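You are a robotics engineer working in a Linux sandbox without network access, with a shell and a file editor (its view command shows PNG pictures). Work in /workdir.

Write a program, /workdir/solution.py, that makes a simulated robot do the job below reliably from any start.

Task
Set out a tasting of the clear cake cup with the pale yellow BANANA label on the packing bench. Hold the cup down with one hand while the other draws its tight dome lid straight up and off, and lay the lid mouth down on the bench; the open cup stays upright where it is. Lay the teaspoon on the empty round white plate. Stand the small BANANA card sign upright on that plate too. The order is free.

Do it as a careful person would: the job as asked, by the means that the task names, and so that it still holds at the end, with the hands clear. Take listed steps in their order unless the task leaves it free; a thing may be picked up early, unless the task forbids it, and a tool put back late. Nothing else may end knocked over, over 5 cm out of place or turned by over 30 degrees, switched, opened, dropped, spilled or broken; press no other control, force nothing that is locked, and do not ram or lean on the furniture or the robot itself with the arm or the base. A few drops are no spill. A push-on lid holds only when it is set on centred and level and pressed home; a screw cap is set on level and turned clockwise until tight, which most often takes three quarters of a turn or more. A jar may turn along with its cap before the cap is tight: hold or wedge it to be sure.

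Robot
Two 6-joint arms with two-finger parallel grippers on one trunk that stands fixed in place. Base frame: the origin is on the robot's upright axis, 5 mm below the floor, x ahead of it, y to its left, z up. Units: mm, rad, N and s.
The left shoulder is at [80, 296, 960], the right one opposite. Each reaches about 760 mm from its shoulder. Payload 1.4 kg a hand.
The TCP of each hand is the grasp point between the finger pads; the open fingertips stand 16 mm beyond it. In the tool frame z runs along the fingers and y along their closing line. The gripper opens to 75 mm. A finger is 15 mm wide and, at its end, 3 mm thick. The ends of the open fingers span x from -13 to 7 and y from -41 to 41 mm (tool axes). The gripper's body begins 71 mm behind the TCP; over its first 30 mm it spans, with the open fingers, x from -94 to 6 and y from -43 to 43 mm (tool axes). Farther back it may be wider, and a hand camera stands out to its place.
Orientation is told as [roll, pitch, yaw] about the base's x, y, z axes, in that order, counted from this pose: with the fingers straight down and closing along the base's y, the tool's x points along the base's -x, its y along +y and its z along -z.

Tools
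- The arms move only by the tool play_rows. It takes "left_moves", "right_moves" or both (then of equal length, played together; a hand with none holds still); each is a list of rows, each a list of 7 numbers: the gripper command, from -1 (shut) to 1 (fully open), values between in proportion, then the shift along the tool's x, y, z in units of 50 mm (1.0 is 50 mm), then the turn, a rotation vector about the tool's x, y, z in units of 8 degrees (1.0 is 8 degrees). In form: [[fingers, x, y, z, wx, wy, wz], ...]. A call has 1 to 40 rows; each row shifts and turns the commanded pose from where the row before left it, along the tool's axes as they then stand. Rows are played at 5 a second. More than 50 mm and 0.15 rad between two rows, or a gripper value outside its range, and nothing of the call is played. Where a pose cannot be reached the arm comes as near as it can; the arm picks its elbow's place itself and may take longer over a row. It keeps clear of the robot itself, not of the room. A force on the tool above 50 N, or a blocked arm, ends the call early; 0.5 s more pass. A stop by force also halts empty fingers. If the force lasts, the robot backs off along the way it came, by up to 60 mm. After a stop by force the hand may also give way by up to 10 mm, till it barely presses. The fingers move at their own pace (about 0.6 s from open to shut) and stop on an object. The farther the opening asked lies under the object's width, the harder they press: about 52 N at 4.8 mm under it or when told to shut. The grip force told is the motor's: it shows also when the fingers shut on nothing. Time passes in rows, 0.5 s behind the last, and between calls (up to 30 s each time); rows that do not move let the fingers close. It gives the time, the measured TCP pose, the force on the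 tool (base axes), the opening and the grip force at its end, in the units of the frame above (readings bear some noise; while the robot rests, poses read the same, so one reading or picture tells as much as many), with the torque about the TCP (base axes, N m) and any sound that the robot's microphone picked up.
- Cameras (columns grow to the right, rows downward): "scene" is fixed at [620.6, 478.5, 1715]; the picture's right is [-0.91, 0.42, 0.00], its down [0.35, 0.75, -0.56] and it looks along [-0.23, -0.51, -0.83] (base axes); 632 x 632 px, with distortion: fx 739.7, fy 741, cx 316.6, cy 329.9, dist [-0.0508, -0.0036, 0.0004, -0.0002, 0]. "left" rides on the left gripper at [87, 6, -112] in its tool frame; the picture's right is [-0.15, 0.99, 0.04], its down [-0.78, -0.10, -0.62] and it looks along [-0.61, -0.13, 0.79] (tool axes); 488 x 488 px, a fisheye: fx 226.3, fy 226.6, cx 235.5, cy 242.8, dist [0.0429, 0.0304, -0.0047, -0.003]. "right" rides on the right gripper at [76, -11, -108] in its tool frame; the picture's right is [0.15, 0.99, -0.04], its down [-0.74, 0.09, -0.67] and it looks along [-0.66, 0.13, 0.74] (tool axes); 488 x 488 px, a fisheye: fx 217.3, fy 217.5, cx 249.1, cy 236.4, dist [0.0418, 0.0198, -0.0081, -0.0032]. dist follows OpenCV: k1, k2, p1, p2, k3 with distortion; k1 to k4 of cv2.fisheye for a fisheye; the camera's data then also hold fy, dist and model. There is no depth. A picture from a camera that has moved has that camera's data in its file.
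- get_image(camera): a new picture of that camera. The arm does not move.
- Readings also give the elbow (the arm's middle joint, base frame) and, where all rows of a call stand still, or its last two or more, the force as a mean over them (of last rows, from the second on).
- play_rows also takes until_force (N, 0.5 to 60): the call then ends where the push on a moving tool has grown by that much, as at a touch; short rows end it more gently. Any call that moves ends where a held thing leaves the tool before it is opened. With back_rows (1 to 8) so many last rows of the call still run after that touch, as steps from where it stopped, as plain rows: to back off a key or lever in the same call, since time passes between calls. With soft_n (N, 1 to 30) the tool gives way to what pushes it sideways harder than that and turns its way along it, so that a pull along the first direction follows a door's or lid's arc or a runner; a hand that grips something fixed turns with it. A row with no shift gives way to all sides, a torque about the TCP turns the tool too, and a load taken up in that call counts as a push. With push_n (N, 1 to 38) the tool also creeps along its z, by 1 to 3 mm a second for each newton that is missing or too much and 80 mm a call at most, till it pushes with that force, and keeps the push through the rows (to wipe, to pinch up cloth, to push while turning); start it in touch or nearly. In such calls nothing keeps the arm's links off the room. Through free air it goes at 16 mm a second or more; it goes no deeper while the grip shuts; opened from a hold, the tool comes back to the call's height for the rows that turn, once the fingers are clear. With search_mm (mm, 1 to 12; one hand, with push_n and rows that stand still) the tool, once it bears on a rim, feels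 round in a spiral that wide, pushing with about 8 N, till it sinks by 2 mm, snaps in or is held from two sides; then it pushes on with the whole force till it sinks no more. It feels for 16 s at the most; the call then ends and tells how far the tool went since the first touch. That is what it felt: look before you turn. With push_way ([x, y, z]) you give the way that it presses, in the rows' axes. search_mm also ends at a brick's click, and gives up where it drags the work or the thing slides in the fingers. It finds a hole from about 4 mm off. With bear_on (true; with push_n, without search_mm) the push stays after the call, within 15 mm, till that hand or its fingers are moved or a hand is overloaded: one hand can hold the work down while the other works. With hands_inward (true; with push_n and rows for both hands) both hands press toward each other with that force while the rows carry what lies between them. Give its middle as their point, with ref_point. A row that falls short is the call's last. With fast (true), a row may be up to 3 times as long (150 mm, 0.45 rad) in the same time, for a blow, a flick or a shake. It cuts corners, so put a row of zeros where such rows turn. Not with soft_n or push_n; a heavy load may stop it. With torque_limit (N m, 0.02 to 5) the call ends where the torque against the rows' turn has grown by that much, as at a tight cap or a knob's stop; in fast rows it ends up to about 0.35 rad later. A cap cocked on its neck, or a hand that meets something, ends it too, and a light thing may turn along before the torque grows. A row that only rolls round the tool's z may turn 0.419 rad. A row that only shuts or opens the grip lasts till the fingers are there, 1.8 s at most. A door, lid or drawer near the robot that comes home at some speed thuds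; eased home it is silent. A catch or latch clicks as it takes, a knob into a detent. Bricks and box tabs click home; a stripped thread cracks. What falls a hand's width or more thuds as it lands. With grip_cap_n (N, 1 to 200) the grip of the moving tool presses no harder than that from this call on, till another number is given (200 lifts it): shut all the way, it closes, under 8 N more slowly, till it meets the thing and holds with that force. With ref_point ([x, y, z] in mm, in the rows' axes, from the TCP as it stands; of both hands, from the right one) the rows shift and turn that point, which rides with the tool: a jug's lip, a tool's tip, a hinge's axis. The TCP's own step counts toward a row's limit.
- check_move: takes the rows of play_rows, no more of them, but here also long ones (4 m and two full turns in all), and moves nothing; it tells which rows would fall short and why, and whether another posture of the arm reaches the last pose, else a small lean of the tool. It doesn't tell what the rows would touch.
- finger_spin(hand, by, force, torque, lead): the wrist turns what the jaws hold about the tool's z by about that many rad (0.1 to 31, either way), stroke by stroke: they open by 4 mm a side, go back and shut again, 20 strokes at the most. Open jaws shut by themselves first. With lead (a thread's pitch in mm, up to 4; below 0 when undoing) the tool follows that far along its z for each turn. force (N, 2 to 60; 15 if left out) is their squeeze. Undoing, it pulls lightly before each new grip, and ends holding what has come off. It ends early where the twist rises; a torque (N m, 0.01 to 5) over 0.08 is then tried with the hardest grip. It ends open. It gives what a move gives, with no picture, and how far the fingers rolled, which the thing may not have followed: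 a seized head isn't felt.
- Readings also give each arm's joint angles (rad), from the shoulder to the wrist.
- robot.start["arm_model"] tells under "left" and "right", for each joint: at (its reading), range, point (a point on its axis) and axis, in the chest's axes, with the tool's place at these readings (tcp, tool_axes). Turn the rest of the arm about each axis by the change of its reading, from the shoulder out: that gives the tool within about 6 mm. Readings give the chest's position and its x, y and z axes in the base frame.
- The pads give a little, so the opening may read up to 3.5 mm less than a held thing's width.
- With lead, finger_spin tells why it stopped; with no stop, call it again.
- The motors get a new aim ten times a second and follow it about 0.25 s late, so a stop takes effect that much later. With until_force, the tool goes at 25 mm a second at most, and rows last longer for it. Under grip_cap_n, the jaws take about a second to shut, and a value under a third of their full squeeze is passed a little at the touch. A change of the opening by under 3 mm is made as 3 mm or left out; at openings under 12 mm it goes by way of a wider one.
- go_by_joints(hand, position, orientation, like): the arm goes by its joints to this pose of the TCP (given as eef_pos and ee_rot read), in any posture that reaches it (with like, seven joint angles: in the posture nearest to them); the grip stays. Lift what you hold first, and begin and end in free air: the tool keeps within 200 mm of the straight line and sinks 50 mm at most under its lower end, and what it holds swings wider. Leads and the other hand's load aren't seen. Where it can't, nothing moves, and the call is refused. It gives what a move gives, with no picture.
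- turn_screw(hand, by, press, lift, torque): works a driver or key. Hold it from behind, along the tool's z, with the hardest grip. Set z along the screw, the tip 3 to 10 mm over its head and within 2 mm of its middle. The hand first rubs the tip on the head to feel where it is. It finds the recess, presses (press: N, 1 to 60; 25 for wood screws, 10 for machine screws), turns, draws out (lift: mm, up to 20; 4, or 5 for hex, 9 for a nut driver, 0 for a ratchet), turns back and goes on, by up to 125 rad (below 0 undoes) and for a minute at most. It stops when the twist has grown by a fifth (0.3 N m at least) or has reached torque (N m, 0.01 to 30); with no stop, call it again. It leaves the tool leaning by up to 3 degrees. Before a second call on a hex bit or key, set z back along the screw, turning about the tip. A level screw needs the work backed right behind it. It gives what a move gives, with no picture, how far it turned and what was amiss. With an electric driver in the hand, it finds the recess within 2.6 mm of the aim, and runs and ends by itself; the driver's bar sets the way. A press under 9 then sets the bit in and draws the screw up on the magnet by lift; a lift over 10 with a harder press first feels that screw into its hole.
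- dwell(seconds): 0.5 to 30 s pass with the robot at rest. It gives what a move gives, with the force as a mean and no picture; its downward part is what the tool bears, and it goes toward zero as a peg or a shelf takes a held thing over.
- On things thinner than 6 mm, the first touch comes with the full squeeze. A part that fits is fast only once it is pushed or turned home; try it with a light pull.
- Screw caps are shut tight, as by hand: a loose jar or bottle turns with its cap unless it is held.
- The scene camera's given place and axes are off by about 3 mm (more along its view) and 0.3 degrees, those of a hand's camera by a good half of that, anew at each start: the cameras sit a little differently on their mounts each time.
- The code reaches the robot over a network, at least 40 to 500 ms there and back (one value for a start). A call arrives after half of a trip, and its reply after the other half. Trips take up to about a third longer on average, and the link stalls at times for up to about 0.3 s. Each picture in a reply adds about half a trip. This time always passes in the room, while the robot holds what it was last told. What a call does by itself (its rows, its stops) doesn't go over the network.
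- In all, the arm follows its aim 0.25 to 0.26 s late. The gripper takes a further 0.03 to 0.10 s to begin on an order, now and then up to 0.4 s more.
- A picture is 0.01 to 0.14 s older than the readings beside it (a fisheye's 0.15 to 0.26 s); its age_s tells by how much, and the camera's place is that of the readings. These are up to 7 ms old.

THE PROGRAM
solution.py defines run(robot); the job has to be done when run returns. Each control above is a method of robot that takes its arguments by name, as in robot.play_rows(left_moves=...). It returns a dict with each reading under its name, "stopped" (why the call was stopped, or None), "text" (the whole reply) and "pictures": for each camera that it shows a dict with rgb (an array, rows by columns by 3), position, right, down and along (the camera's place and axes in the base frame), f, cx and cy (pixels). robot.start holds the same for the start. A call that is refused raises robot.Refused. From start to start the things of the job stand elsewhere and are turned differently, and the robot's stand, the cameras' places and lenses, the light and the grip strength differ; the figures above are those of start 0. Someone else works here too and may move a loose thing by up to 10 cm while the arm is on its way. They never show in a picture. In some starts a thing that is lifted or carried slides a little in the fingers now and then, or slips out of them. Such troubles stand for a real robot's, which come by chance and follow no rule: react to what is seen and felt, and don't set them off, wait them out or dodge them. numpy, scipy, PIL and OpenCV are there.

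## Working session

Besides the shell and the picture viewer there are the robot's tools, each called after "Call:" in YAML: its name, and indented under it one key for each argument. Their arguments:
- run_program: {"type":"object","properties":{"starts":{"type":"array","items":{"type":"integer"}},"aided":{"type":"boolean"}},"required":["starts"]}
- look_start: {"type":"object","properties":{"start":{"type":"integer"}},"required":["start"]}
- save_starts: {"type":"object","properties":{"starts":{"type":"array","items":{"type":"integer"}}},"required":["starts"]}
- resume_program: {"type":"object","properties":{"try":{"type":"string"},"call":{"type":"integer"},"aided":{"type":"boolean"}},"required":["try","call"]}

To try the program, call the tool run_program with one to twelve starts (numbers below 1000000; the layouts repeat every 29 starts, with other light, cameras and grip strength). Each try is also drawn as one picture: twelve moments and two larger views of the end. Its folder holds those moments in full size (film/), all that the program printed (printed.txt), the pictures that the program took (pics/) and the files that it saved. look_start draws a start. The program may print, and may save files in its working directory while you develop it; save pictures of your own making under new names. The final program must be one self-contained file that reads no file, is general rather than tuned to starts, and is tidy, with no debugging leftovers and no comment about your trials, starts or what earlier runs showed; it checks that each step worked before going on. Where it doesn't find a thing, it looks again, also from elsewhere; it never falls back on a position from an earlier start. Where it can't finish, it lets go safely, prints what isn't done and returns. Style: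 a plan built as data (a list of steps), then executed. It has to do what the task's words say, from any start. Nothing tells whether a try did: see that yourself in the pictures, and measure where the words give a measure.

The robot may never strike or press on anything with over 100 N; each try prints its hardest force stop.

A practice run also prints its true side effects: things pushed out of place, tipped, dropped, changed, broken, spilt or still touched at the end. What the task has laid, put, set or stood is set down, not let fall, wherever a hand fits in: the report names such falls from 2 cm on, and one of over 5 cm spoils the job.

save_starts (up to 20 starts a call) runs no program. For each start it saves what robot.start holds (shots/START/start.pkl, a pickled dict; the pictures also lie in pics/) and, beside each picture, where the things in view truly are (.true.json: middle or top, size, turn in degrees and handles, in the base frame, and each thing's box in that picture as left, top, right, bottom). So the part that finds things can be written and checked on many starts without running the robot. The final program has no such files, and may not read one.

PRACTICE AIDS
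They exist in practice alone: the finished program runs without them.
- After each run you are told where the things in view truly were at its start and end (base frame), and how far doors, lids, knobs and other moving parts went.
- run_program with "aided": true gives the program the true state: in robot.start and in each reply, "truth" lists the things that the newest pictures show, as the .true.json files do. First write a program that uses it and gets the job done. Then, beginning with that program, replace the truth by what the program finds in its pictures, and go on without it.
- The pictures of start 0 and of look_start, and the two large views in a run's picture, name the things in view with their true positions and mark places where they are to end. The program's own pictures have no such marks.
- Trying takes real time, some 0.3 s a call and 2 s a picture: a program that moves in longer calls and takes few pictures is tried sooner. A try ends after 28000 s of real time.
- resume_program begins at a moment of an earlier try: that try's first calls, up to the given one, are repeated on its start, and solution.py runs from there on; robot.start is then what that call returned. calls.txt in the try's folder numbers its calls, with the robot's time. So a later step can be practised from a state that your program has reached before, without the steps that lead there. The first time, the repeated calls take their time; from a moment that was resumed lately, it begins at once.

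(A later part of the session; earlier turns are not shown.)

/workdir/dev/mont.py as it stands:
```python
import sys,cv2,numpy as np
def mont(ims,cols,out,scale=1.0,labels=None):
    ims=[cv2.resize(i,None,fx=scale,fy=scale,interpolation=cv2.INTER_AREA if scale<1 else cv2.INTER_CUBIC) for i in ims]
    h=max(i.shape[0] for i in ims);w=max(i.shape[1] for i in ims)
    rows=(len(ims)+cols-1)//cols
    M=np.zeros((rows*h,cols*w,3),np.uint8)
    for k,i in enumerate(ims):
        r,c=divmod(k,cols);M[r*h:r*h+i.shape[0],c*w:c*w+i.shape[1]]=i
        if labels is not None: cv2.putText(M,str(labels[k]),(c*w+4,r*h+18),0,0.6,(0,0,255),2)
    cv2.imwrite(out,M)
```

View /workdir/dev/m0.png

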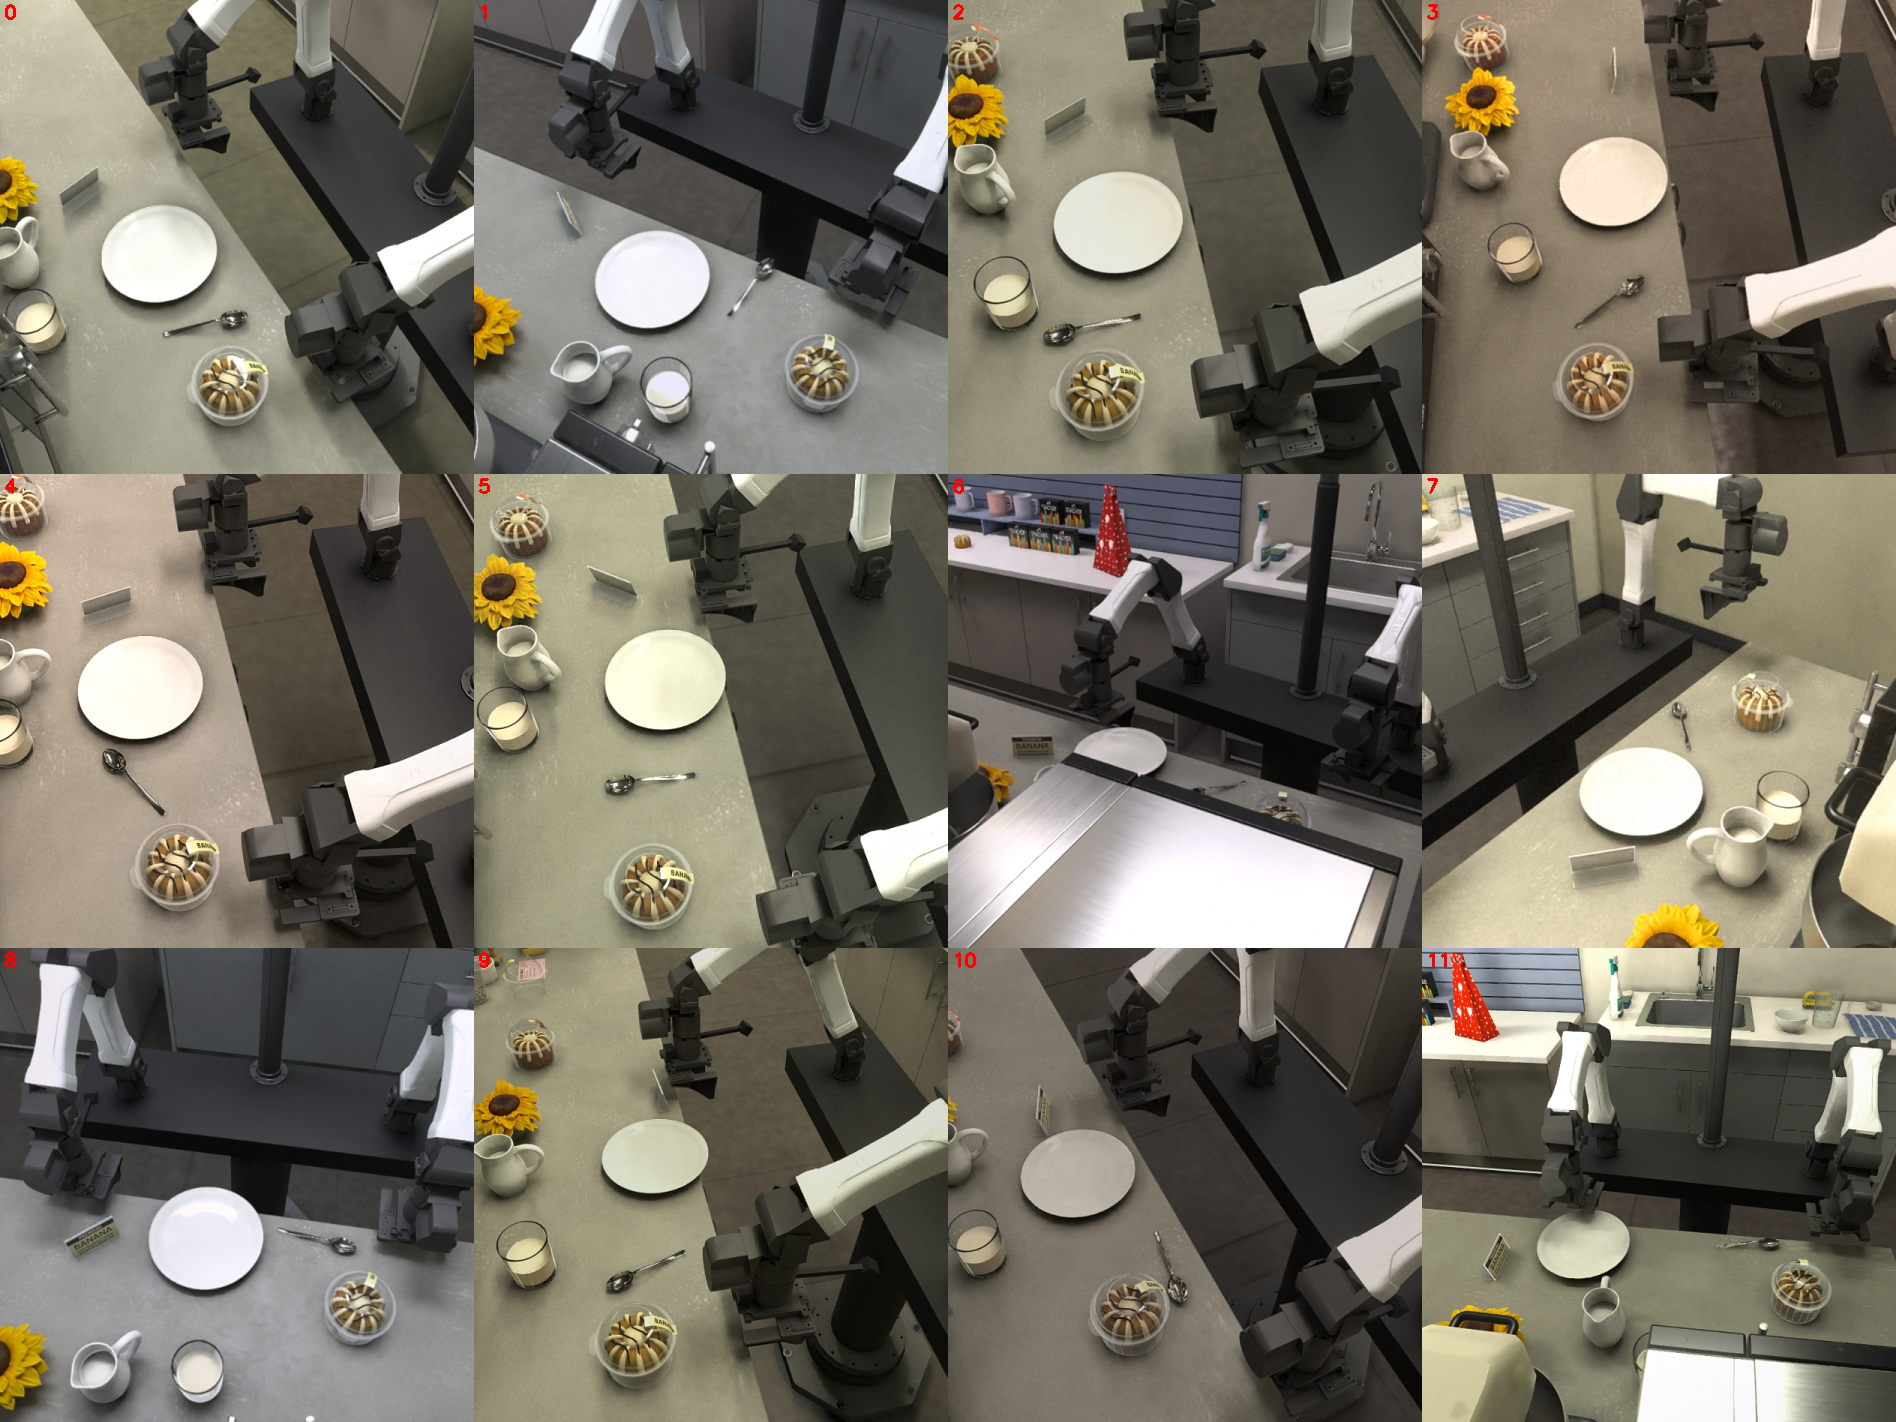

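View /workdir/dev/m12.png

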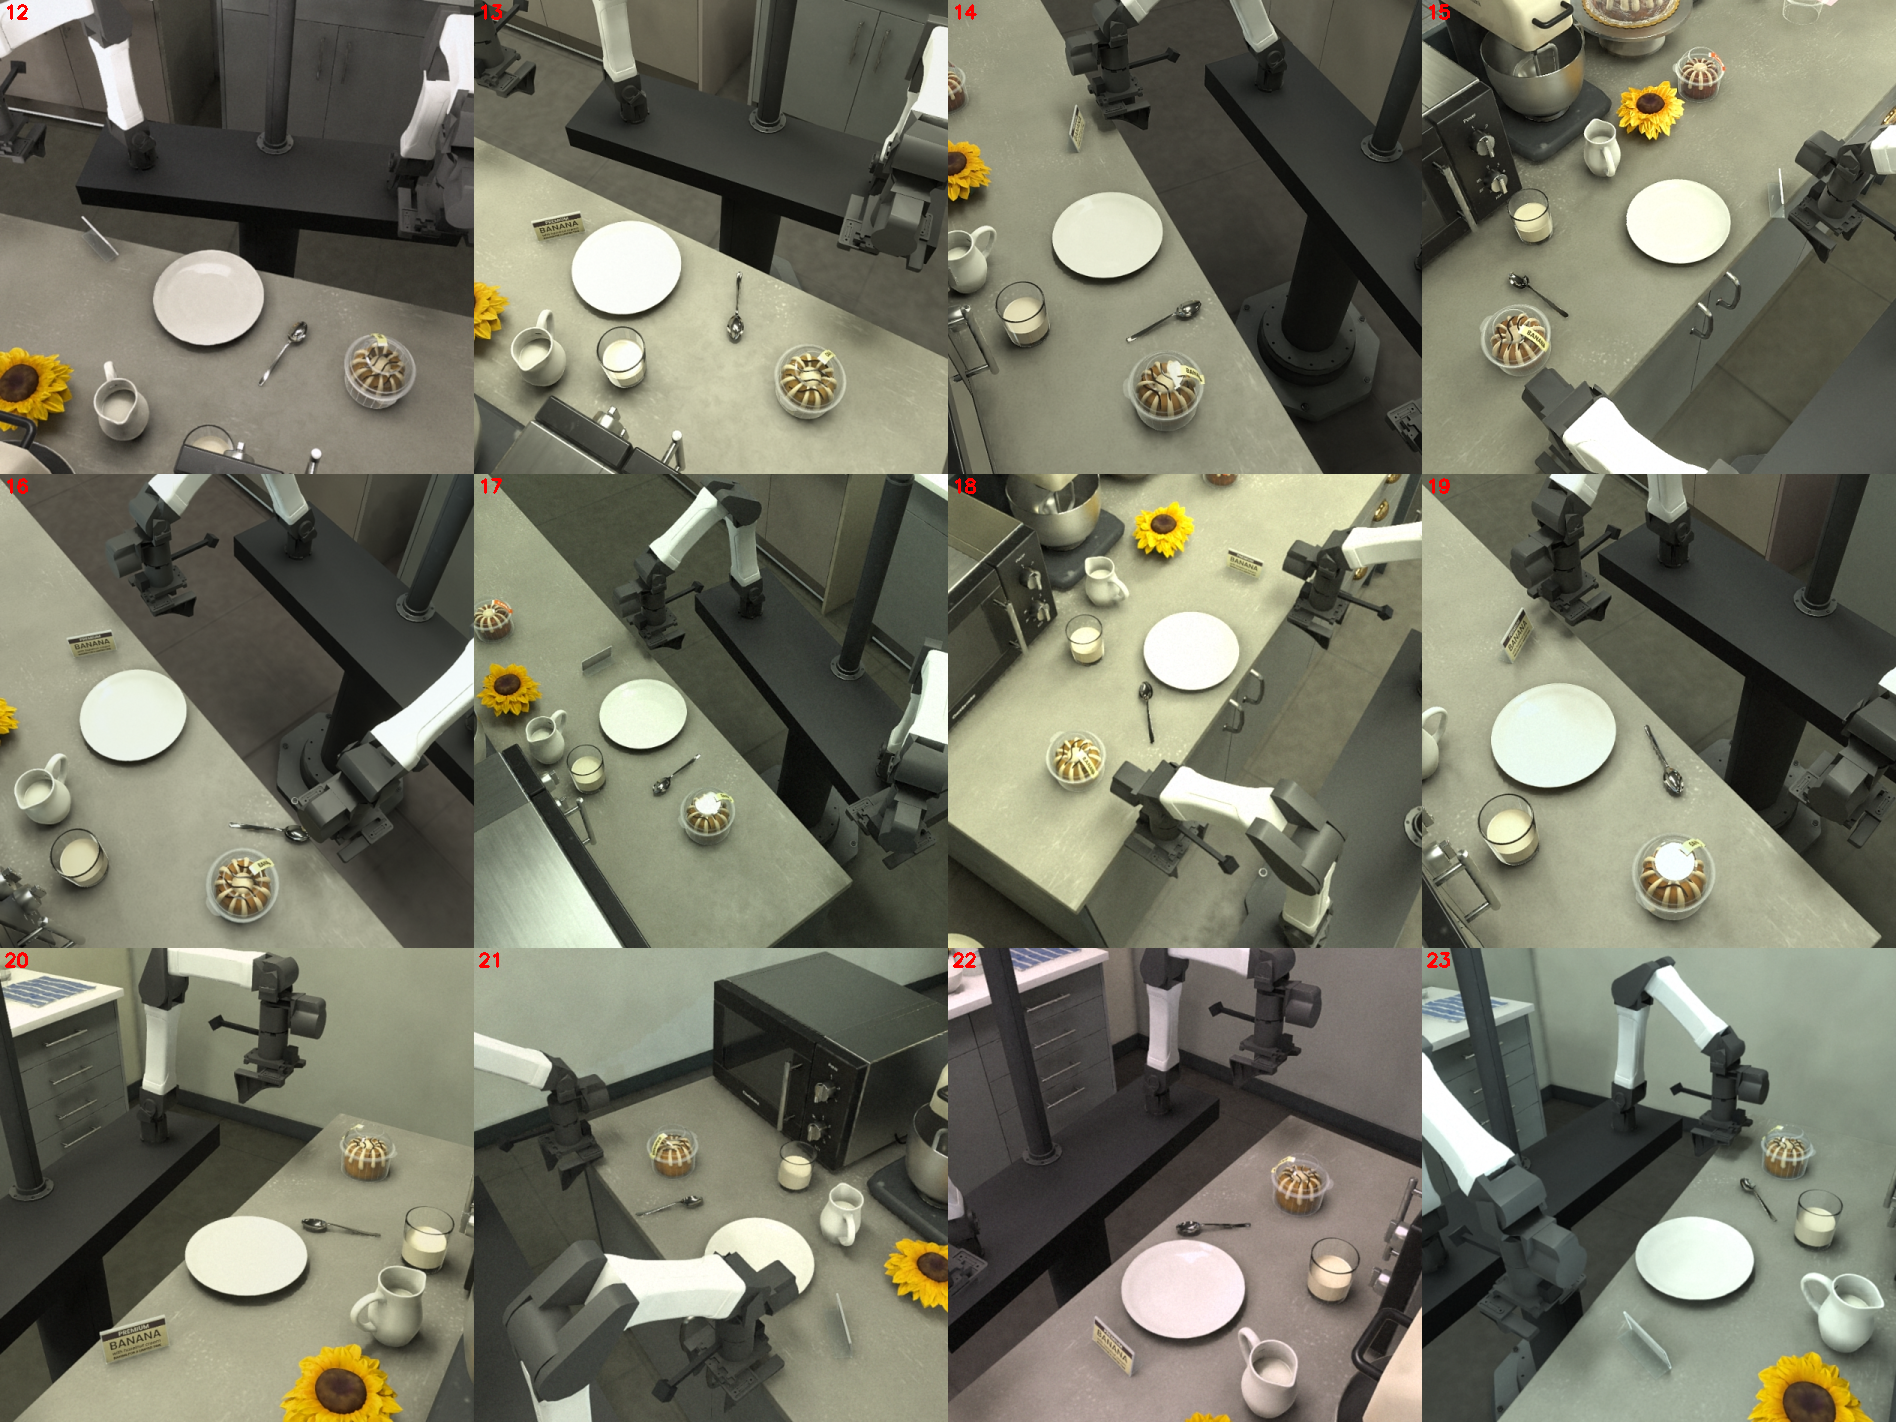

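View /workdir/dev/m24.png

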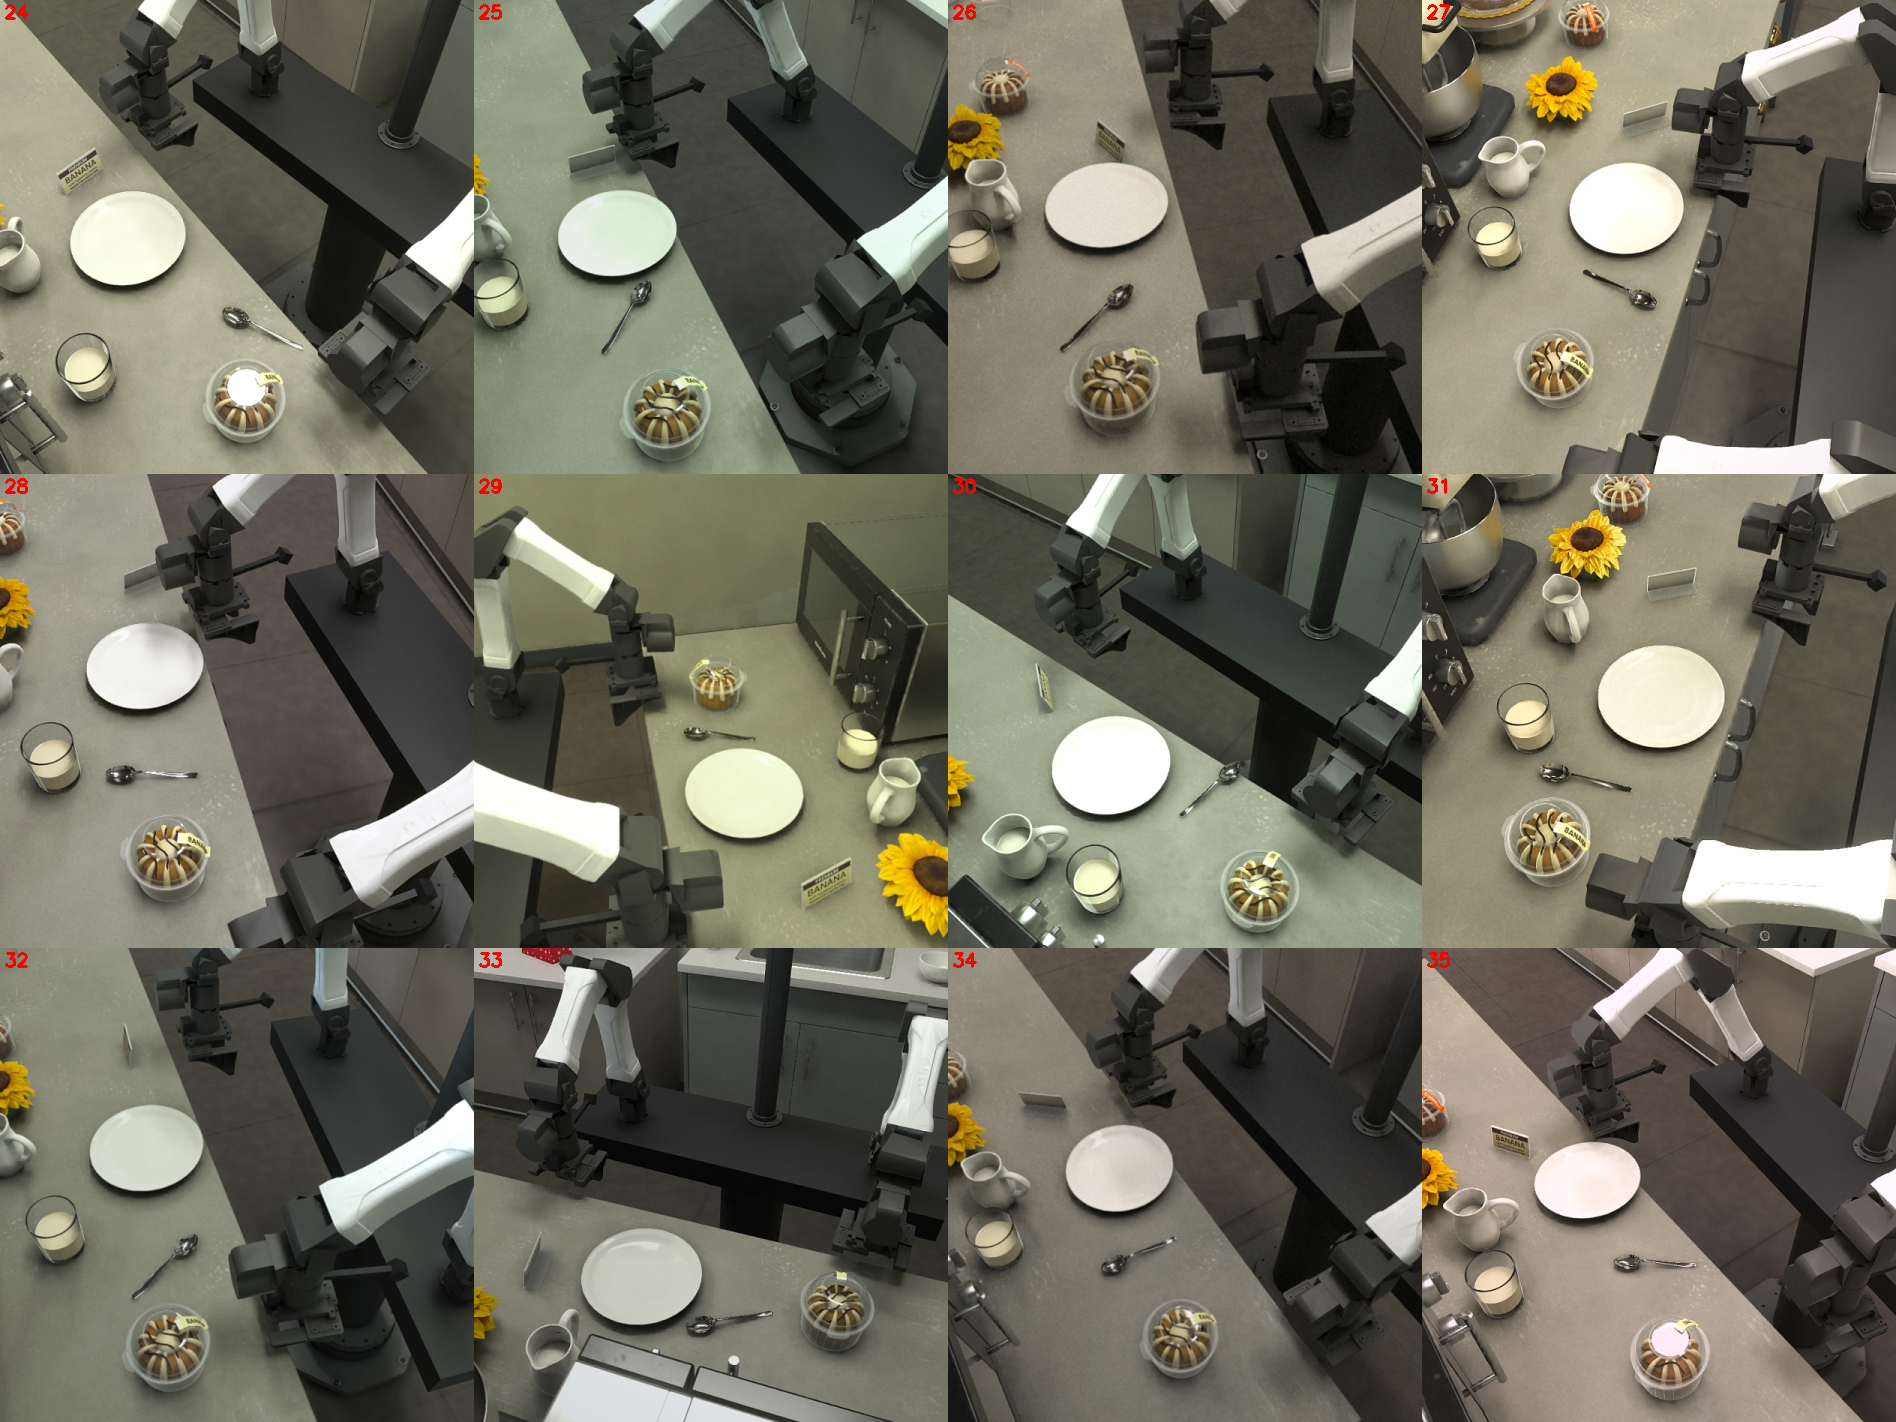

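```bash
cd /workdir && python3 -c "
import sys,json;sys.path.insert(0,'dev')
from mont import *
ims=[];L=[]
for s in (2,4,7,11,20,21,22,23,26,29,31,33):
    t={x['name']:x for x in json.load(open(f'shots/{s}/pics/000_scene.true.json'))['things']}
    b=t['banana cake cup']['box'];c=t['banana dome lid']['box']
    x=(b[0]+b[2])//2;y=(c[1]+b[3])//2; r=int((c[2]-c[0])*0.62)
    im=cv2.imread(f'shots/{s}/pics/000_scene.png')
    im=cv2.getRectSubPix(im,(2*r,2*r),(x,y))
    ims.append(cv2.resize(im,(450,450),interpolation=cv2.INTER_CUBIC));L.append(s)
mont(ims,4,'dev/z.png',1,L)
"; grep -A6 '^[0-9]' dev/list.txt | awk '/cake cup \(/{c=$4$5" yaw"$10} /teaspoon/{t=$2$3" yaw"$8} /side plate/{p=$3$4} /banana sign/{print n++, c, t, p, $3$4" yaw"$9}' | head -29
```

```text
0 ([512.0,226.0, yaw-97.0, ([501.0,105.0, yaw168.0, ([521.0,-50.0, ([604.0,-238.0, yaw22.0,
1 ([551.0,293.0, yaw-76.0, ([458.0,120.0, yaw176.0, ([537.0,-34.0, ([515.0,-254.0, yaw-121.0,
2 ([551.0,234.0, yaw-87.0, ([553.0,118.0, yaw5.0, ([495.0,-54.0, ([556.0,-291.0, yaw32.0,
3 ([537.0,323.0, yaw-76.0, ([521.0,182.0, yaw-145.0, ([511.0,-54.0, ([503.0,-332.0, yaw92.0,
4 ([518.0,263.0, yaw-79.0, ([569.0,113.0, yaw-56.0, ([543.0,-49.0, ([584.0,-225.0, yaw15.0,
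5 ([563.0,204.0, yaw-98.0, ([539.0,33.0, yaw-4.0, ([484.0,-140.0, ([544.0,-360.0, yaw-40.0,
6 ([592.0,240.0, yaw-69.0, ([525.0,67.0, yaw-30.0, ([549.0,-160.0, ([641.0,-328.0, yaw128.0,
7 ([511.0,146.0, yaw-79.0, ([409.0,35.0, yaw135.0, ([460.0,-155.0, ([514.0,-306.0, yaw-132.0,
8 ([532.0,207.0, yaw-109.0, ([402.0,137.0, yaw81.0, ([433.0,-55.0, ([465.0,-252.0, yaw133.0,
9 ([628.0,318.0, yaw-91.0, ([597.0,178.0, yaw19.0, ([547.0,-65.0, ([514.0,-249.0, yaw-85.0,
10 ([530.0,148.0, yaw-81.0, ([442.0,79.0, yaw84.0, ([515.0,-150.0, ([538.0,-318.0, yaw-108.0,
11 ([547.0,204.0, yaw-87.0, ([413.0,108.0, yaw101.0, ([475.0,-241.0, ([550.0,-412.0, yaw-176.0,
12 ([556.0,232.0, yaw-80.0, ([531.0,78.0, yaw152.0, ([443.0,-65.0, ([351.0,-303.0, yaw-129.0,
13 ([560.0,272.0, yaw-111.0, ([461.0,116.0, yaw17.0, ([473.0,-97.0, ([446.0,-258.0, yaw129.0,
14 ([626.0,349.0, yaw-108.0, ([573.0,223.0, yaw-176.0, ([591.0,19.0, ([554.0,-268.0, yaw-118.0,
15 ([560.0,266.0, yaw-67.0, ([619.0,184.0, yaw7.0, ([548.0,-105.0, ([449.0,-288.0, yaw-49.0,
16 ([644.0,302.0, yaw-88.0, ([549.0,245.0, yaw136.0, ([630.0,-79.0, ([619.0,-272.0, yaw159.0,
17 ([495.0,225.0, yaw-92.0, ([493.0,90.0, yaw16.0, ([490.0,-83.0, ([516.0,-277.0, yaw9.0,
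18 ([567.0,274.0, yaw-103.0, ([525.0,103.0, yaw-50.0, ([530.0,-65.0, ([555.0,-336.0, yaw-175.0,
19 ([605.0,212.0, yaw-89.0, ([467.0,59.0, yaw66.0, ([562.0,-91.0, ([478.0,-302.0, yaw-152.0,
20 ([561.0,320.0, yaw-103.0, ([582.0,103.0, yaw-165.0, ([468.0,-44.0, ([410.0,-278.0, yaw48.0,
21 ([526.0,153.0, yaw-84.0, ([449.0,46.0, yaw-19.0, ([506.0,-169.0, ([524.0,-355.0, yaw58.0,
22 ([524.0,137.0, yaw-78.0, ([431.0,-20.0, yaw-139.0, ([469.0,-172.0, ([451.0,-317.0, yaw-11.0,
23 ([510.0,287.0, yaw-90.0, ([513.0,144.0, yaw143.0, ([492.0,-77.0, ([523.0,-272.0, yaw163.0,
24 ([609.0,214.0, yaw-106.0, ([503.0,142.0, yaw-69.0, ([556.0,-138.0, ([536.0,-321.0, yaw-175.0,
25 ([655.0,243.0, yaw-87.0, ([633.0,58.0, yaw-144.0, ([578.0,-101.0, ([549.0,-284.0, yaw-5.0,
26 ([541.0,259.0, yaw-74.0, ([560.0,127.0, yaw-140.0, ([530.0,-89.0, ([508.0,-244.0, yaw120.0,
27 ([523.0,143.0, yaw-94.0, ([477.0,-24.0, yaw163.0, ([504.0,-177.0, ([521.0,-389.0, yaw35.0,
28 ([577.0,120.0, yaw-113.0, ([559.0,-34.0, yaw-20.0, ([510.0,-245.0, ([449.0,-462.0, yaw12.0,
```

View /workdir/dev/z.png

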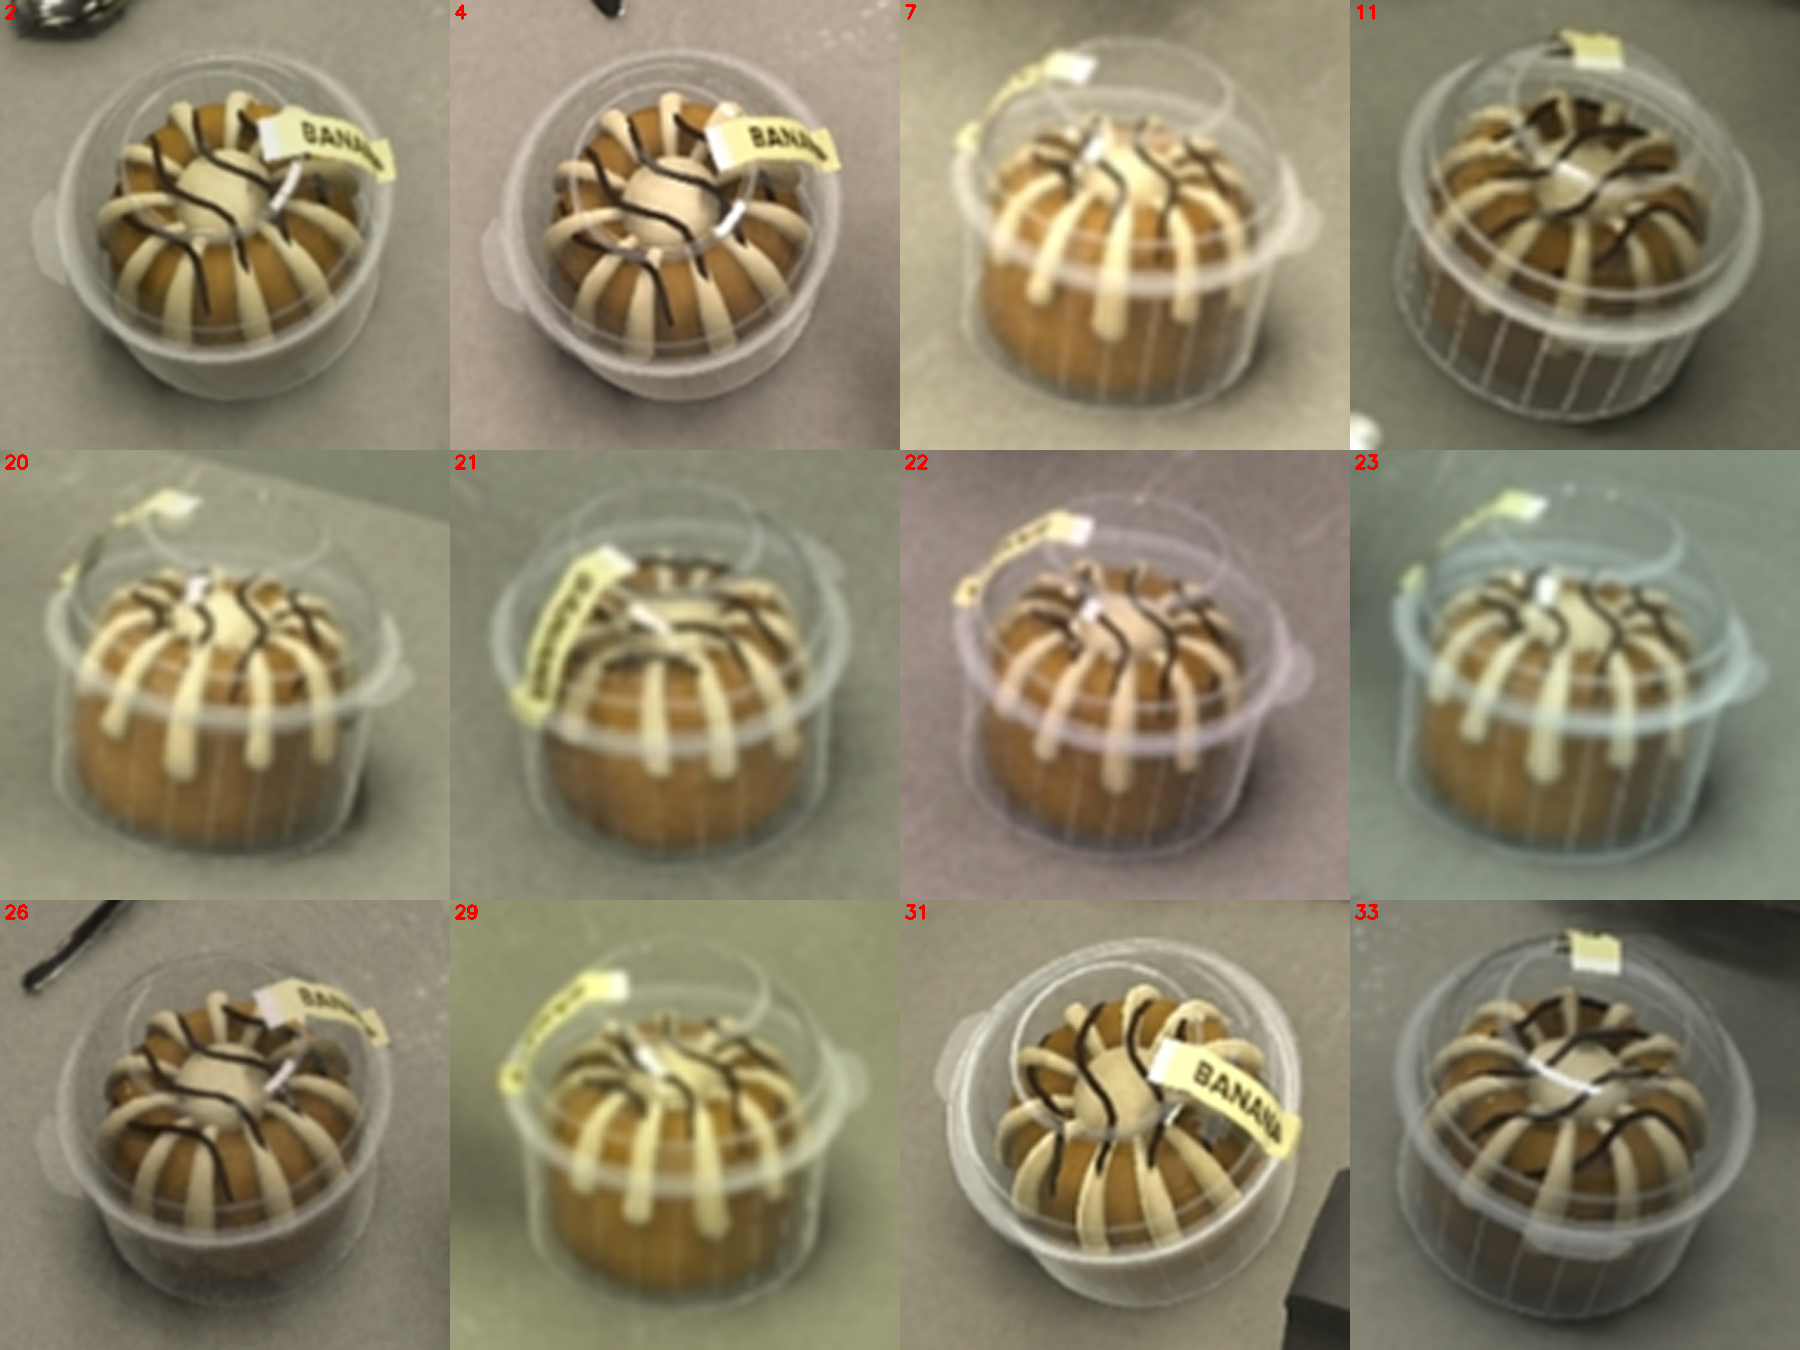

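```bash
cd /workdir && cat > dev/lib0.py <<'E'
import numpy as np, cv2, pickle, time
from scipy.spatial.transform import Rotation as Rot
np.set_printoptions(precision=1, suppress=True, linewidth=200)
R0=np.diag([-1.,1.,-1.]); UP=np.array([0,0,1.])
def unit(v): v=np.asarray(v,float); return v/np.linalg.norm(v)
def rpy2R(r): return Rot.from_euler('xyz',r).as_matrix()@R0
def R2rpy(R): return Rot.from_matrix(R@R0).as_euler('xyz')
def rotv(v): return Rot.from_rotvec(v).as_matrix()
def logR(R): return Rot.from_matrix(R).as_rotvec()
def toolR(az,down,roll=0):
    """fingers point toward azimuth az, `down` degrees below level; roll about the fingers (0: camera underneath)"""
    az,down,roll=np.radians([az,down,roll])
    return rotv(UP*az)@rotv([0,down-np.pi/2,0])@R0@rotv(UP*roll)
class Kin:
    def __init__(s,m,chest):
        s.at=np.array(m['at']); s.rng=np.array(m['range']); s.pt=np.array(m['point'])+chest; s.ax=np.array(m['axis'])
        s.p0=np.array(m['tcp'])+chest; s.R0=Rot.from_matrix(np.array(m['tool_axes']).T).as_matrix()
    def fk(s,q,full=False):
        R=np.eye(3);t=np.zeros(3);P=[];A=[]
        for i in range(7):
            P.append(R@s.pt[i]+t);A.append(R@s.ax[i])
            if i==2: continue
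            Q=rotv(unit(s.ax[i])*(q[i]-s.at[i]))
            t=t+R@(s.pt[i]-Q@s.pt[i]);R=R@Q
        p=R@s.p0+t
        if full:
            J=np.array([np.r_[np.cross(a,p-o),a] for a,o in zip(A,P)]).T
            return p,R@s.R0,J,np.array(P)
        return p,R@s.R0
    def ik(s,p,R,q=None):
        q=np.array(s.at if q is None else q,float)
        for it in range(100):
            pp,RR,J,_=s.fk(q,True)
            e=np.r_[p-pp,200*logR(R@RR.T)];J=J.copy();J[3:]*=200
            if np.linalg.norm(e)<0.02:break
            d=np.linalg.solve(J.T@J+20*np.eye(7),J.T@e)
            d*=min(1,0.3/np.abs(d).max())
            q=np.clip(q+d,s.rng[:,0],s.rng[:,1]); q[3]=max(q[3],0.26)
        return q,np.linalg.norm(e)
class Bot:
    def __init__(s,robot):
        s.r=robot; s.last=robot.start; s.log=[]
        s.cmd={h:s.pose(h) for h in ('left','right')}
        s.grip={h:robot.start[h+'_width'] for h in ('left','right')}
        s.truth={}
        s.take(robot.start)
    def take(s,d):
        if 'left_eef_pos' in d: s.last=d
        for t in d.get('truth',[]) if isinstance(d.get('truth',[]),list) else d['truth'].get('things',[]): s.truth[t['name']]=t
        return d
    def pose(s,h): return np.array(s.last[h+'_eef_pos']),rpy2R(s.last[h+'_ee_rot'])
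    def rows(s,h,p,R,n):
        p0,Ra=s.cmd[h]; w=logR(Ra.T@R)/n; out=[]
        g=float(np.clip(s.grip[h]/37.5-1,-1,1))
        for i in range(n):
            d=(Ra@rotv(w*i)).T@(p-p0)/n
            out.append([g,*map(float,d/50),*map(float,np.degrees(w)/8)])
        return out
    def move(s,h,p=None,R=None,grip=None,step=35,rstep=0.12,hold=0,say=True,**kw):
        p0,Ra=s.cmd[h]
        p=p0 if p is None else np.array(p,float); R=Ra if R is None else R
        if grip is not None: s.grip[h]=grip
        n=max(1,int(np.ceil(max(np.linalg.norm(p-p0)/step,np.linalg.norm(logR(Ra.T@R))/rstep))))
        n=min(n,40-hold)
        rows=s.rows(h,p,R,n); rows+= [[rows[0][0],0,0,0,0,0,0]]*hold
        d=s.take(s.r.play_rows(**{h+'_moves':rows},**kw))
        s.cmd[h]=(p,R)
        if say: s.say(h,d)
        return d
    def say(s,h,d):
        p,R=s.cmd[h]; pm,Rm=s.pose(h)
        print(f"t{d['time']:.1f} {h} cmd{p} err{pm-p} rerr{np.degrees(logR(Rm@R.T))} F{d[h+'_wrist_force']} w{d[h+'_width']} g{d[h+'_grip_force']}",d['stopped'] or '')
    def pic(s,c,tag=''):
        d=s.take(s.r.get_image(camera=c))
        s.log.append((tag,c,d,s.last if 'pictures' not in s.last else {k:v for k,v in s.last.items() if k!='pictures'}))
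        return d['pictures'][c]
    def tell(s,*names):
        for n in names:
            t=s.truth[n]; print('    ',n,t['centre'],'yaw',t['yaw'],'tilt',t['tilt'],t['foot_top_z'])
    def save(s): pickle.dump(s.log,open('log.pkl','wb'))
CUP,LID='banana cake cup','banana dome lid'
E
cat > dev/e1.py <<'E'
def run(robot):
    b=Bot(robot)
    print(type(robot.start['truth']), [k for k in robot.start])
    t0=time.time()
    p,R=b.cmd['left']
    d=b.move('left',p+[0,0,170]); print(d['text'],[k for k in d], d['pictures'].keys(), time.time()-t0)
    for i in range(3): b.move('left')
    for i in range(4): b.move('left',b.cmd['left'][0]+[2,0,0])
    for i in range(4): b.move('left',b.cmd['left'][0]+[0,2,0])
    for i in range(4): b.move('left',b.cmd['left'][0]+[0,0,-2])
    p,R=b.cmd['right']
    b.move('right',p+[0,0,170])
    c=np.array(b.truth[CUP]['centre']); zb=b.truth['side plate']['foot_top_z'][0]
    az=np.degrees(np.arctan2(c[1]+300,c[0]-60)); u=np.array([np.cos(np.radians(az)),np.sin(np.radians(az)),0])
    Rr=toolR(az,5,90); print(Rr)
    b.move('right',np.r_[c[:2],zb+200]-u*200,Rr)
    b.move('right',np.r_[c[:2],zb+90]-u*110,Rr)
    d=robot.get_image(camera='right'); print(d['text'],[k for k in d])
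    b.pic('scene')
    Rl=toolR(-10,70)
    b.move('left',np.r_[c[:2],zb+170],Rl)
    b.pic('left');b.pic('right');b.pic('scene')
    print(time.time()-t0)
    b.save()
E
cat dev/lib0.py dev/e1.py > solution.py
```

```text
(no output)
```

Call:
run_program:
  starts: [0]
  aided: true

```text
start 0: the program ran to its end; ended at 24 s after 25 calls; force stops 0; side effects: cake plate is still touched; picture: runs/003_start0/film.png
truly, at the start (base frame, mm): banana cake cup middle [512.0, 226.0, 933.0], turned -97.0 degrees; teaspoon middle [501.0, 105.0, 912.0], turned 168.0 degrees; side plate middle [521.0, -50.0, 915.0], turned 94.0 degrees; banana sign middle [604.0, -238.0, 929.0], turned 22.0 degrees; small banana cake middle [512.0, 226.0, 939.0], turned -69.0 degrees; banana dome lid middle [512.0, 226.0, 979.0], turned -97.0 degrees; left bench cupboard door middle [390.0, 166.0, 515.0], turned to 0.0 degrees (shut 0.0, open 108.0); right bench cupboard door middle [436.0, -398.0, 515.0], turned to 0.0 degrees (shut 0.0, open 108.0); spare silk sunflower middle [746.0, -275.0, 955.0], turned 95.0 degrees; bud pot middle [743.0, -276.0, 931.0], turned 95.0 degrees
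truly, at the end (base frame, mm): banana cake cup middle [512.0, 226.0, 933.0], turned -97.0 degrees; teaspoon middle [501.0, 105.0, 912.0], turned 168.0 degrees; side plate middle [523.0, -46.0, 915.0], turned 90.0 degrees; banana sign middle [604.0, -238.0, 929.0], turned 22.0 degrees; banana dome lid middle [512.0, 226.0, 979.0], turned -97.0 degrees; small banana cake middle [512.0, 226.0, 939.0], turned -69.0 degrees; microwave door middle [778.0, 320.0, 1046.0], turned to 0.0 degrees (shut 0.0, open 100.0); microwave power dial middle [769.0, 89.0, 1099.0], turned to 180.0 degrees (shut 0.0, open 180.0); microwave timer dial middle [769.0, 89.0, 1002.0], turned to 0.0 degrees (shut 0.0, open 300.0); glass of glaze middle [741.0, 12.0, 947.0], turned 112.0 degrees; cream jug middle [738.0, -128.0, 955.0], turned -137.0 degrees
truly, parts that move: left bench cupboard door turns from 0 (shut) to 108 (open) degrees: 0 at the start, 0 to 0 on the way, 0 at the end; right bench cupboard door turns from 0 (shut) to 108 (open) degrees: 0 at the start, 0 to 0 on the way, 0 at the end; microwave power dial turns from 0 (shut) to 180 (open) degrees: 180 at the start, 180 to 180 on the way, 180 at the end; microwave timer dial turns from 0 (shut) to 300 (open) degrees: 0 at the start, 0 to 0 on the way, 0 at the end; microwave door turns from 0 (shut) to 100 (open) degrees: 0 at the start, 0 to 0 on the way, 0 at the end
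ot', 'right_wrist_force', 'right_wrist_torque', 'right_width', 'right_grip_force', 'right_joint angles', 'right_elbow', "left joints allow a turn about the tool's z of", 'chest position', 'chest axes', 'truth', 'pictures'] dict_keys([]) 1.0375516414642334
t2.5 left cmd[ 298.3  243.7 1055.3] err[  3.1   1.1 -21.7] rerr[-0.1 -0.2  0.1] F[-3.2, 0.9, -2.7] w75.0 g0.0 
t3.3 left cmd[ 298.3  243.7 1055.3] err[  3.1   1.1 -21.7] rerr[-0.1 -0.2  0.1] F[-4.5, -0.5, -2.8] w75.0 g0.2 
t4.2 left cmd[ 298.3  243.7 1055.3] err[  3.1   1.1 -21.7] rerr[-0.1 -0.2  0.1] F[-3.8, -0.2, -3.1] w75.0 g0.0 
t5.0 left cmd[ 300.3  243.7 1055.3] err[  1.2   1.  -21.7] rerr[-0.1 -0.3  0.1] F[-2.1, 0.2, -1.3] w75.0 g0.0 
t5.9 left cmd[ 302.3  243.7 1055.3] err[ -0.6   0.9 -21.7] rerr[-0.1 -0.2  0.1] F[-2.8, -0.1, -2.8] w75.0 g0.1 
t6.7 left cmd[ 304.3  243.7 1055.3] err[ -1.2   0.5 -21.4] rerr[-0.1 -0.2 -0.1] F[-3.9, 0.3, -3.8] w75.0 g0.2 
t7.6 left cmd[ 306.3  243.7 1055.3] err[ -1.3   0.3 -21.6] rerr[-0.1 -0.3  0.1] F[-2.8, 0.9, -1.9] w75.0 g0.0 
t8.4 left cmd[ 306.3  245.7 1055.3] err[ -0.8  -1.4 -21.6] rerr[-0.1 -0.3  0.1] F[-3.2, -0.1, -2.2] w75.0 g0.1 
t9.2 left cmd[ 306.3  247.7 1055.3] err[ -0.5  -1.6 -21.6] rerr[-0.1 -0.3  0.2] F[-2.4, -0.3, -1.5] w75.0 g0.2 
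t10.1 left cmd[ 306.3  249.7 1055.3] err[ -0.1  -1.2 -21.6] rerr[-0.1 -0.3  0.2] F[-0.2, -0.8, 0.4] w75.0 g0.0 
t10.9 left cmd[ 306.3  251.7 1055.3] err[  0.1  -1.4 -21.6] rerr[-0.1 -0.3  0.2] F[-1.6, -1.2, -1.5] w75.0 g0.1 
t11.8 left cmd[ 306.3  251.7 1053.3] err[  0.1  -1.4 -19.6] rerr[-0.1 -0.3  0.2] F[-1.4, -0.6, -1.2] w75.0 g0.1 
t12.6 left cmd[ 306.3  251.7 1051.3] err[  0.2  -1.5 -17.7] rerr[-0.1 -0.3  0.2] F[0.2, -0.6, 0.7] w75.0 g0.1 
t13.5 left cmd[ 306.3  251.7 1049.3] err[  1.   -0.8 -17. ] rerr[-0.1 -0.5  0.2] F[1.3, -0.2, 1.8] w75.0 g0.1 
t14.3 left cmd[ 306.3  251.7 1047.3] err[  0.8  -0.9 -18.8] rerr[ 0.  -0.2  0.2] F[0.6, -1.0, 1.0] w75.0 g0.1 
t16.0 right cmd[ 306.6 -300.9 1054.5] err[ -0.1   0.2 -20.5] rerr[ 0.  -0.1 -0.1] F[-3.3, 0.5, -4.0] w75.0 g0.0 
[[-0.8  0.1  0.6]
 [ 0.7  0.1  0.8]
 [-0.   1.  -0.1]]
t19.4 right cmd[ 381.7   74.3 1105. ] err[ -1.8   0.1 -16.5] rerr[-0.2 -0.2 -0.1] F[-1.8, -2.3, 0.9] w75.0 g0.1 
t21.1 right cmd[440.3 142.6 995. ] err[-0.4 -2.9 -7.4] rerr[ 0.8 -1.5 -0.2] F[-2.3, -3.1, 4.1] w75.0 g0.1 
taken ['stopped', 'text', 'taken', 'truth', 'pictures']
t23.4 left cmd[ 512.  226. 1075.] err[-32.1   4.8 -21.5] rerr[0.  2.6 1.7] F[-9.0, 1.2, -5.8] w75.0 g0.0 
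19.626152753829956
```

```bash
cd /workdir && ls -R runs/003_start0 | head -50; head -30 runs/003_start0/printed.txt | cut -c1-600
```

```text
runs/003_start0:
calls.txt
film
film.png
log.pkl
pics
printed.txt
solution.py

runs/003_start0/film:
00_0s.png
01_5s.png
02_5s.png
03_10s.png
04_16s.png
05_16s.png
06_21s.png
07_21s.png
08_21s.png
09_24s.png
10_24s.png
11_24s.png

runs/003_start0/pics:
000_left.json
000_left.png
000_right.json
000_right.png
000_scene.json
000_scene.png
024_right.json
024_right.png
025_scene.json
025_scene.png
027_left.json
027_left.png
028_right.json
028_right.png
029_scene.json
029_scene.png
<class 'list'> ['stopped', 'text', 'time', 'left_eef_pos', 'left_ee_rot', 'left_wrist_force', 'left_wrist_torque', 'left_width', 'left_grip_force', 'left_joint angles', 'left_elbow', 'right_eef_pos', 'right_ee_rot', 'right_wrist_force', 'right_wrist_torque', 'right_width', 'right_grip_force', 'right_joint angles', 'right_elbow', 'chest position', 'chest axes', 'truth', 'pictures', 'arm_model']
t1.6 left cmd[ 298.3  243.7 1055.3] err[  3.1   1.1 -21.7] rerr[-0.1 -0.2  0.1] F[-4.4, 0.9, -1.9] w75.0 g0.0 
time: 1.6
left_eef_pos: [301.4, 244.8, 1033.6]
left_ee_rot: [-0.012, -0.002, 0.0]
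left_wrist_force: [-4.4, 0.9, -1.9]
left_wrist_torque: [0.0, -0.04, 0.03]
left_width: 75.0
left_grip_force: 0.0
left_joint angles: [0.185, 0.086, 0.0, 1.522, 1.529, 1.56, 0.185]
left_elbow: [102.0, 291.9, 1223.0]
left hand out of reach, approached as far as the arm can: row 5 (row 5: joint 4 at its end (1 is at the shoulder); short by 19.0 mm and 0.0 rad)
right_eef_pos: [306.6, -301.0, 884.5]
right_ee_rot: [-0.005, -0.005, 0.004]
right_wrist_force: [0.9, -0.1, -0.3]
right_wrist_torque: [0.01, -0.01, 0.0]
right_width: 75.0
right_grip_force: 0.1
right_joint angles: [0.0, 0.138, 0.0, 2.066, 0.932, 1.576, -0.003]
right_elbow: [116.0, -300.2, 1221.9]
left joints allow a turn about the tool's z of: [2.269, -1.92]
chest position: [0.1, 0.1, 959.9]
chest axes: [[1.0, 0.0, 0.0], [0.0, 1.0, 0.0], [0.0, 0.0, 1.0]] ['stopped', 'text', 'time', 'left_eef_pos', 'left_ee_rot', 'left_wrist_force', 'left_wrist_torque', 'left_width', 'left_grip_force', 'left_joint angles', 'left_elbow', 'left hand out of reach, approached as far as the arm can', 'right_eef_pos', 'right_ee_rot', 'right_wrist_force', 'right_wrist_torque', 'right_width', 'right_grip_force', 'right_joint angles', 'right_elbow', "left joints allow a turn about the tool's z of", 'chest position', 'chest axes', 'truth', 'pictures'] dict_keys([]) 1.0375516414642334
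t2.5 left cmd[ 298.3  243.7 1055.3] err[  3.1   1.1 -21.7] rerr[-0.1 -0.2  0.1] F[-3.2, 0.9, -2.7] w75.0 g0.0 
t3.3 left cmd[ 298.3  243.7 1055.3] err[  3.1   1.1 -21.7] rerr[-0.1 -0.2  0.1] F[-4.5, -0.5, -2.8] w75.0 g0.2 
t4.2 left cmd[ 298.3  243.7 1055.3] err[  3.1   1.1 -21.7] rerr[-0.1 -0.2  0.1] F[-3.8, -0.2, -3.1] w75.0 g0.0 
t5.0 left cmd[ 300.3  243.7 1055.3] err[  1.2   1.  -21.7] rerr[-0.1 -0.3  0.1] F[-2.1, 0.2, -1.3] w75.0 g0.0 
t5.9 left cmd[ 302.3  243.7 1055.3] err[ -0.6   0.9 -21.7] rerr[-0.1 -0.2  0.1] F[-2.8, -0.1, -2.8] w75.0 g0.1 
t6.7 left cmd[ 304.3  243.7 1055.3] err[ -1.2   0.5 -21.4] rerr[-0.1 -0.2 -0.1] F[-3.9, 0.3, -3.8] w75.0 g0.2 
t7.6 left cmd[ 306.3  243.7 1055.3] err[ -1.3   0.3 -21.6] rerr[-0.1 -0.3  0.1] F[-2.8, 0.9, -1.9] w75.0 g0.0 
```

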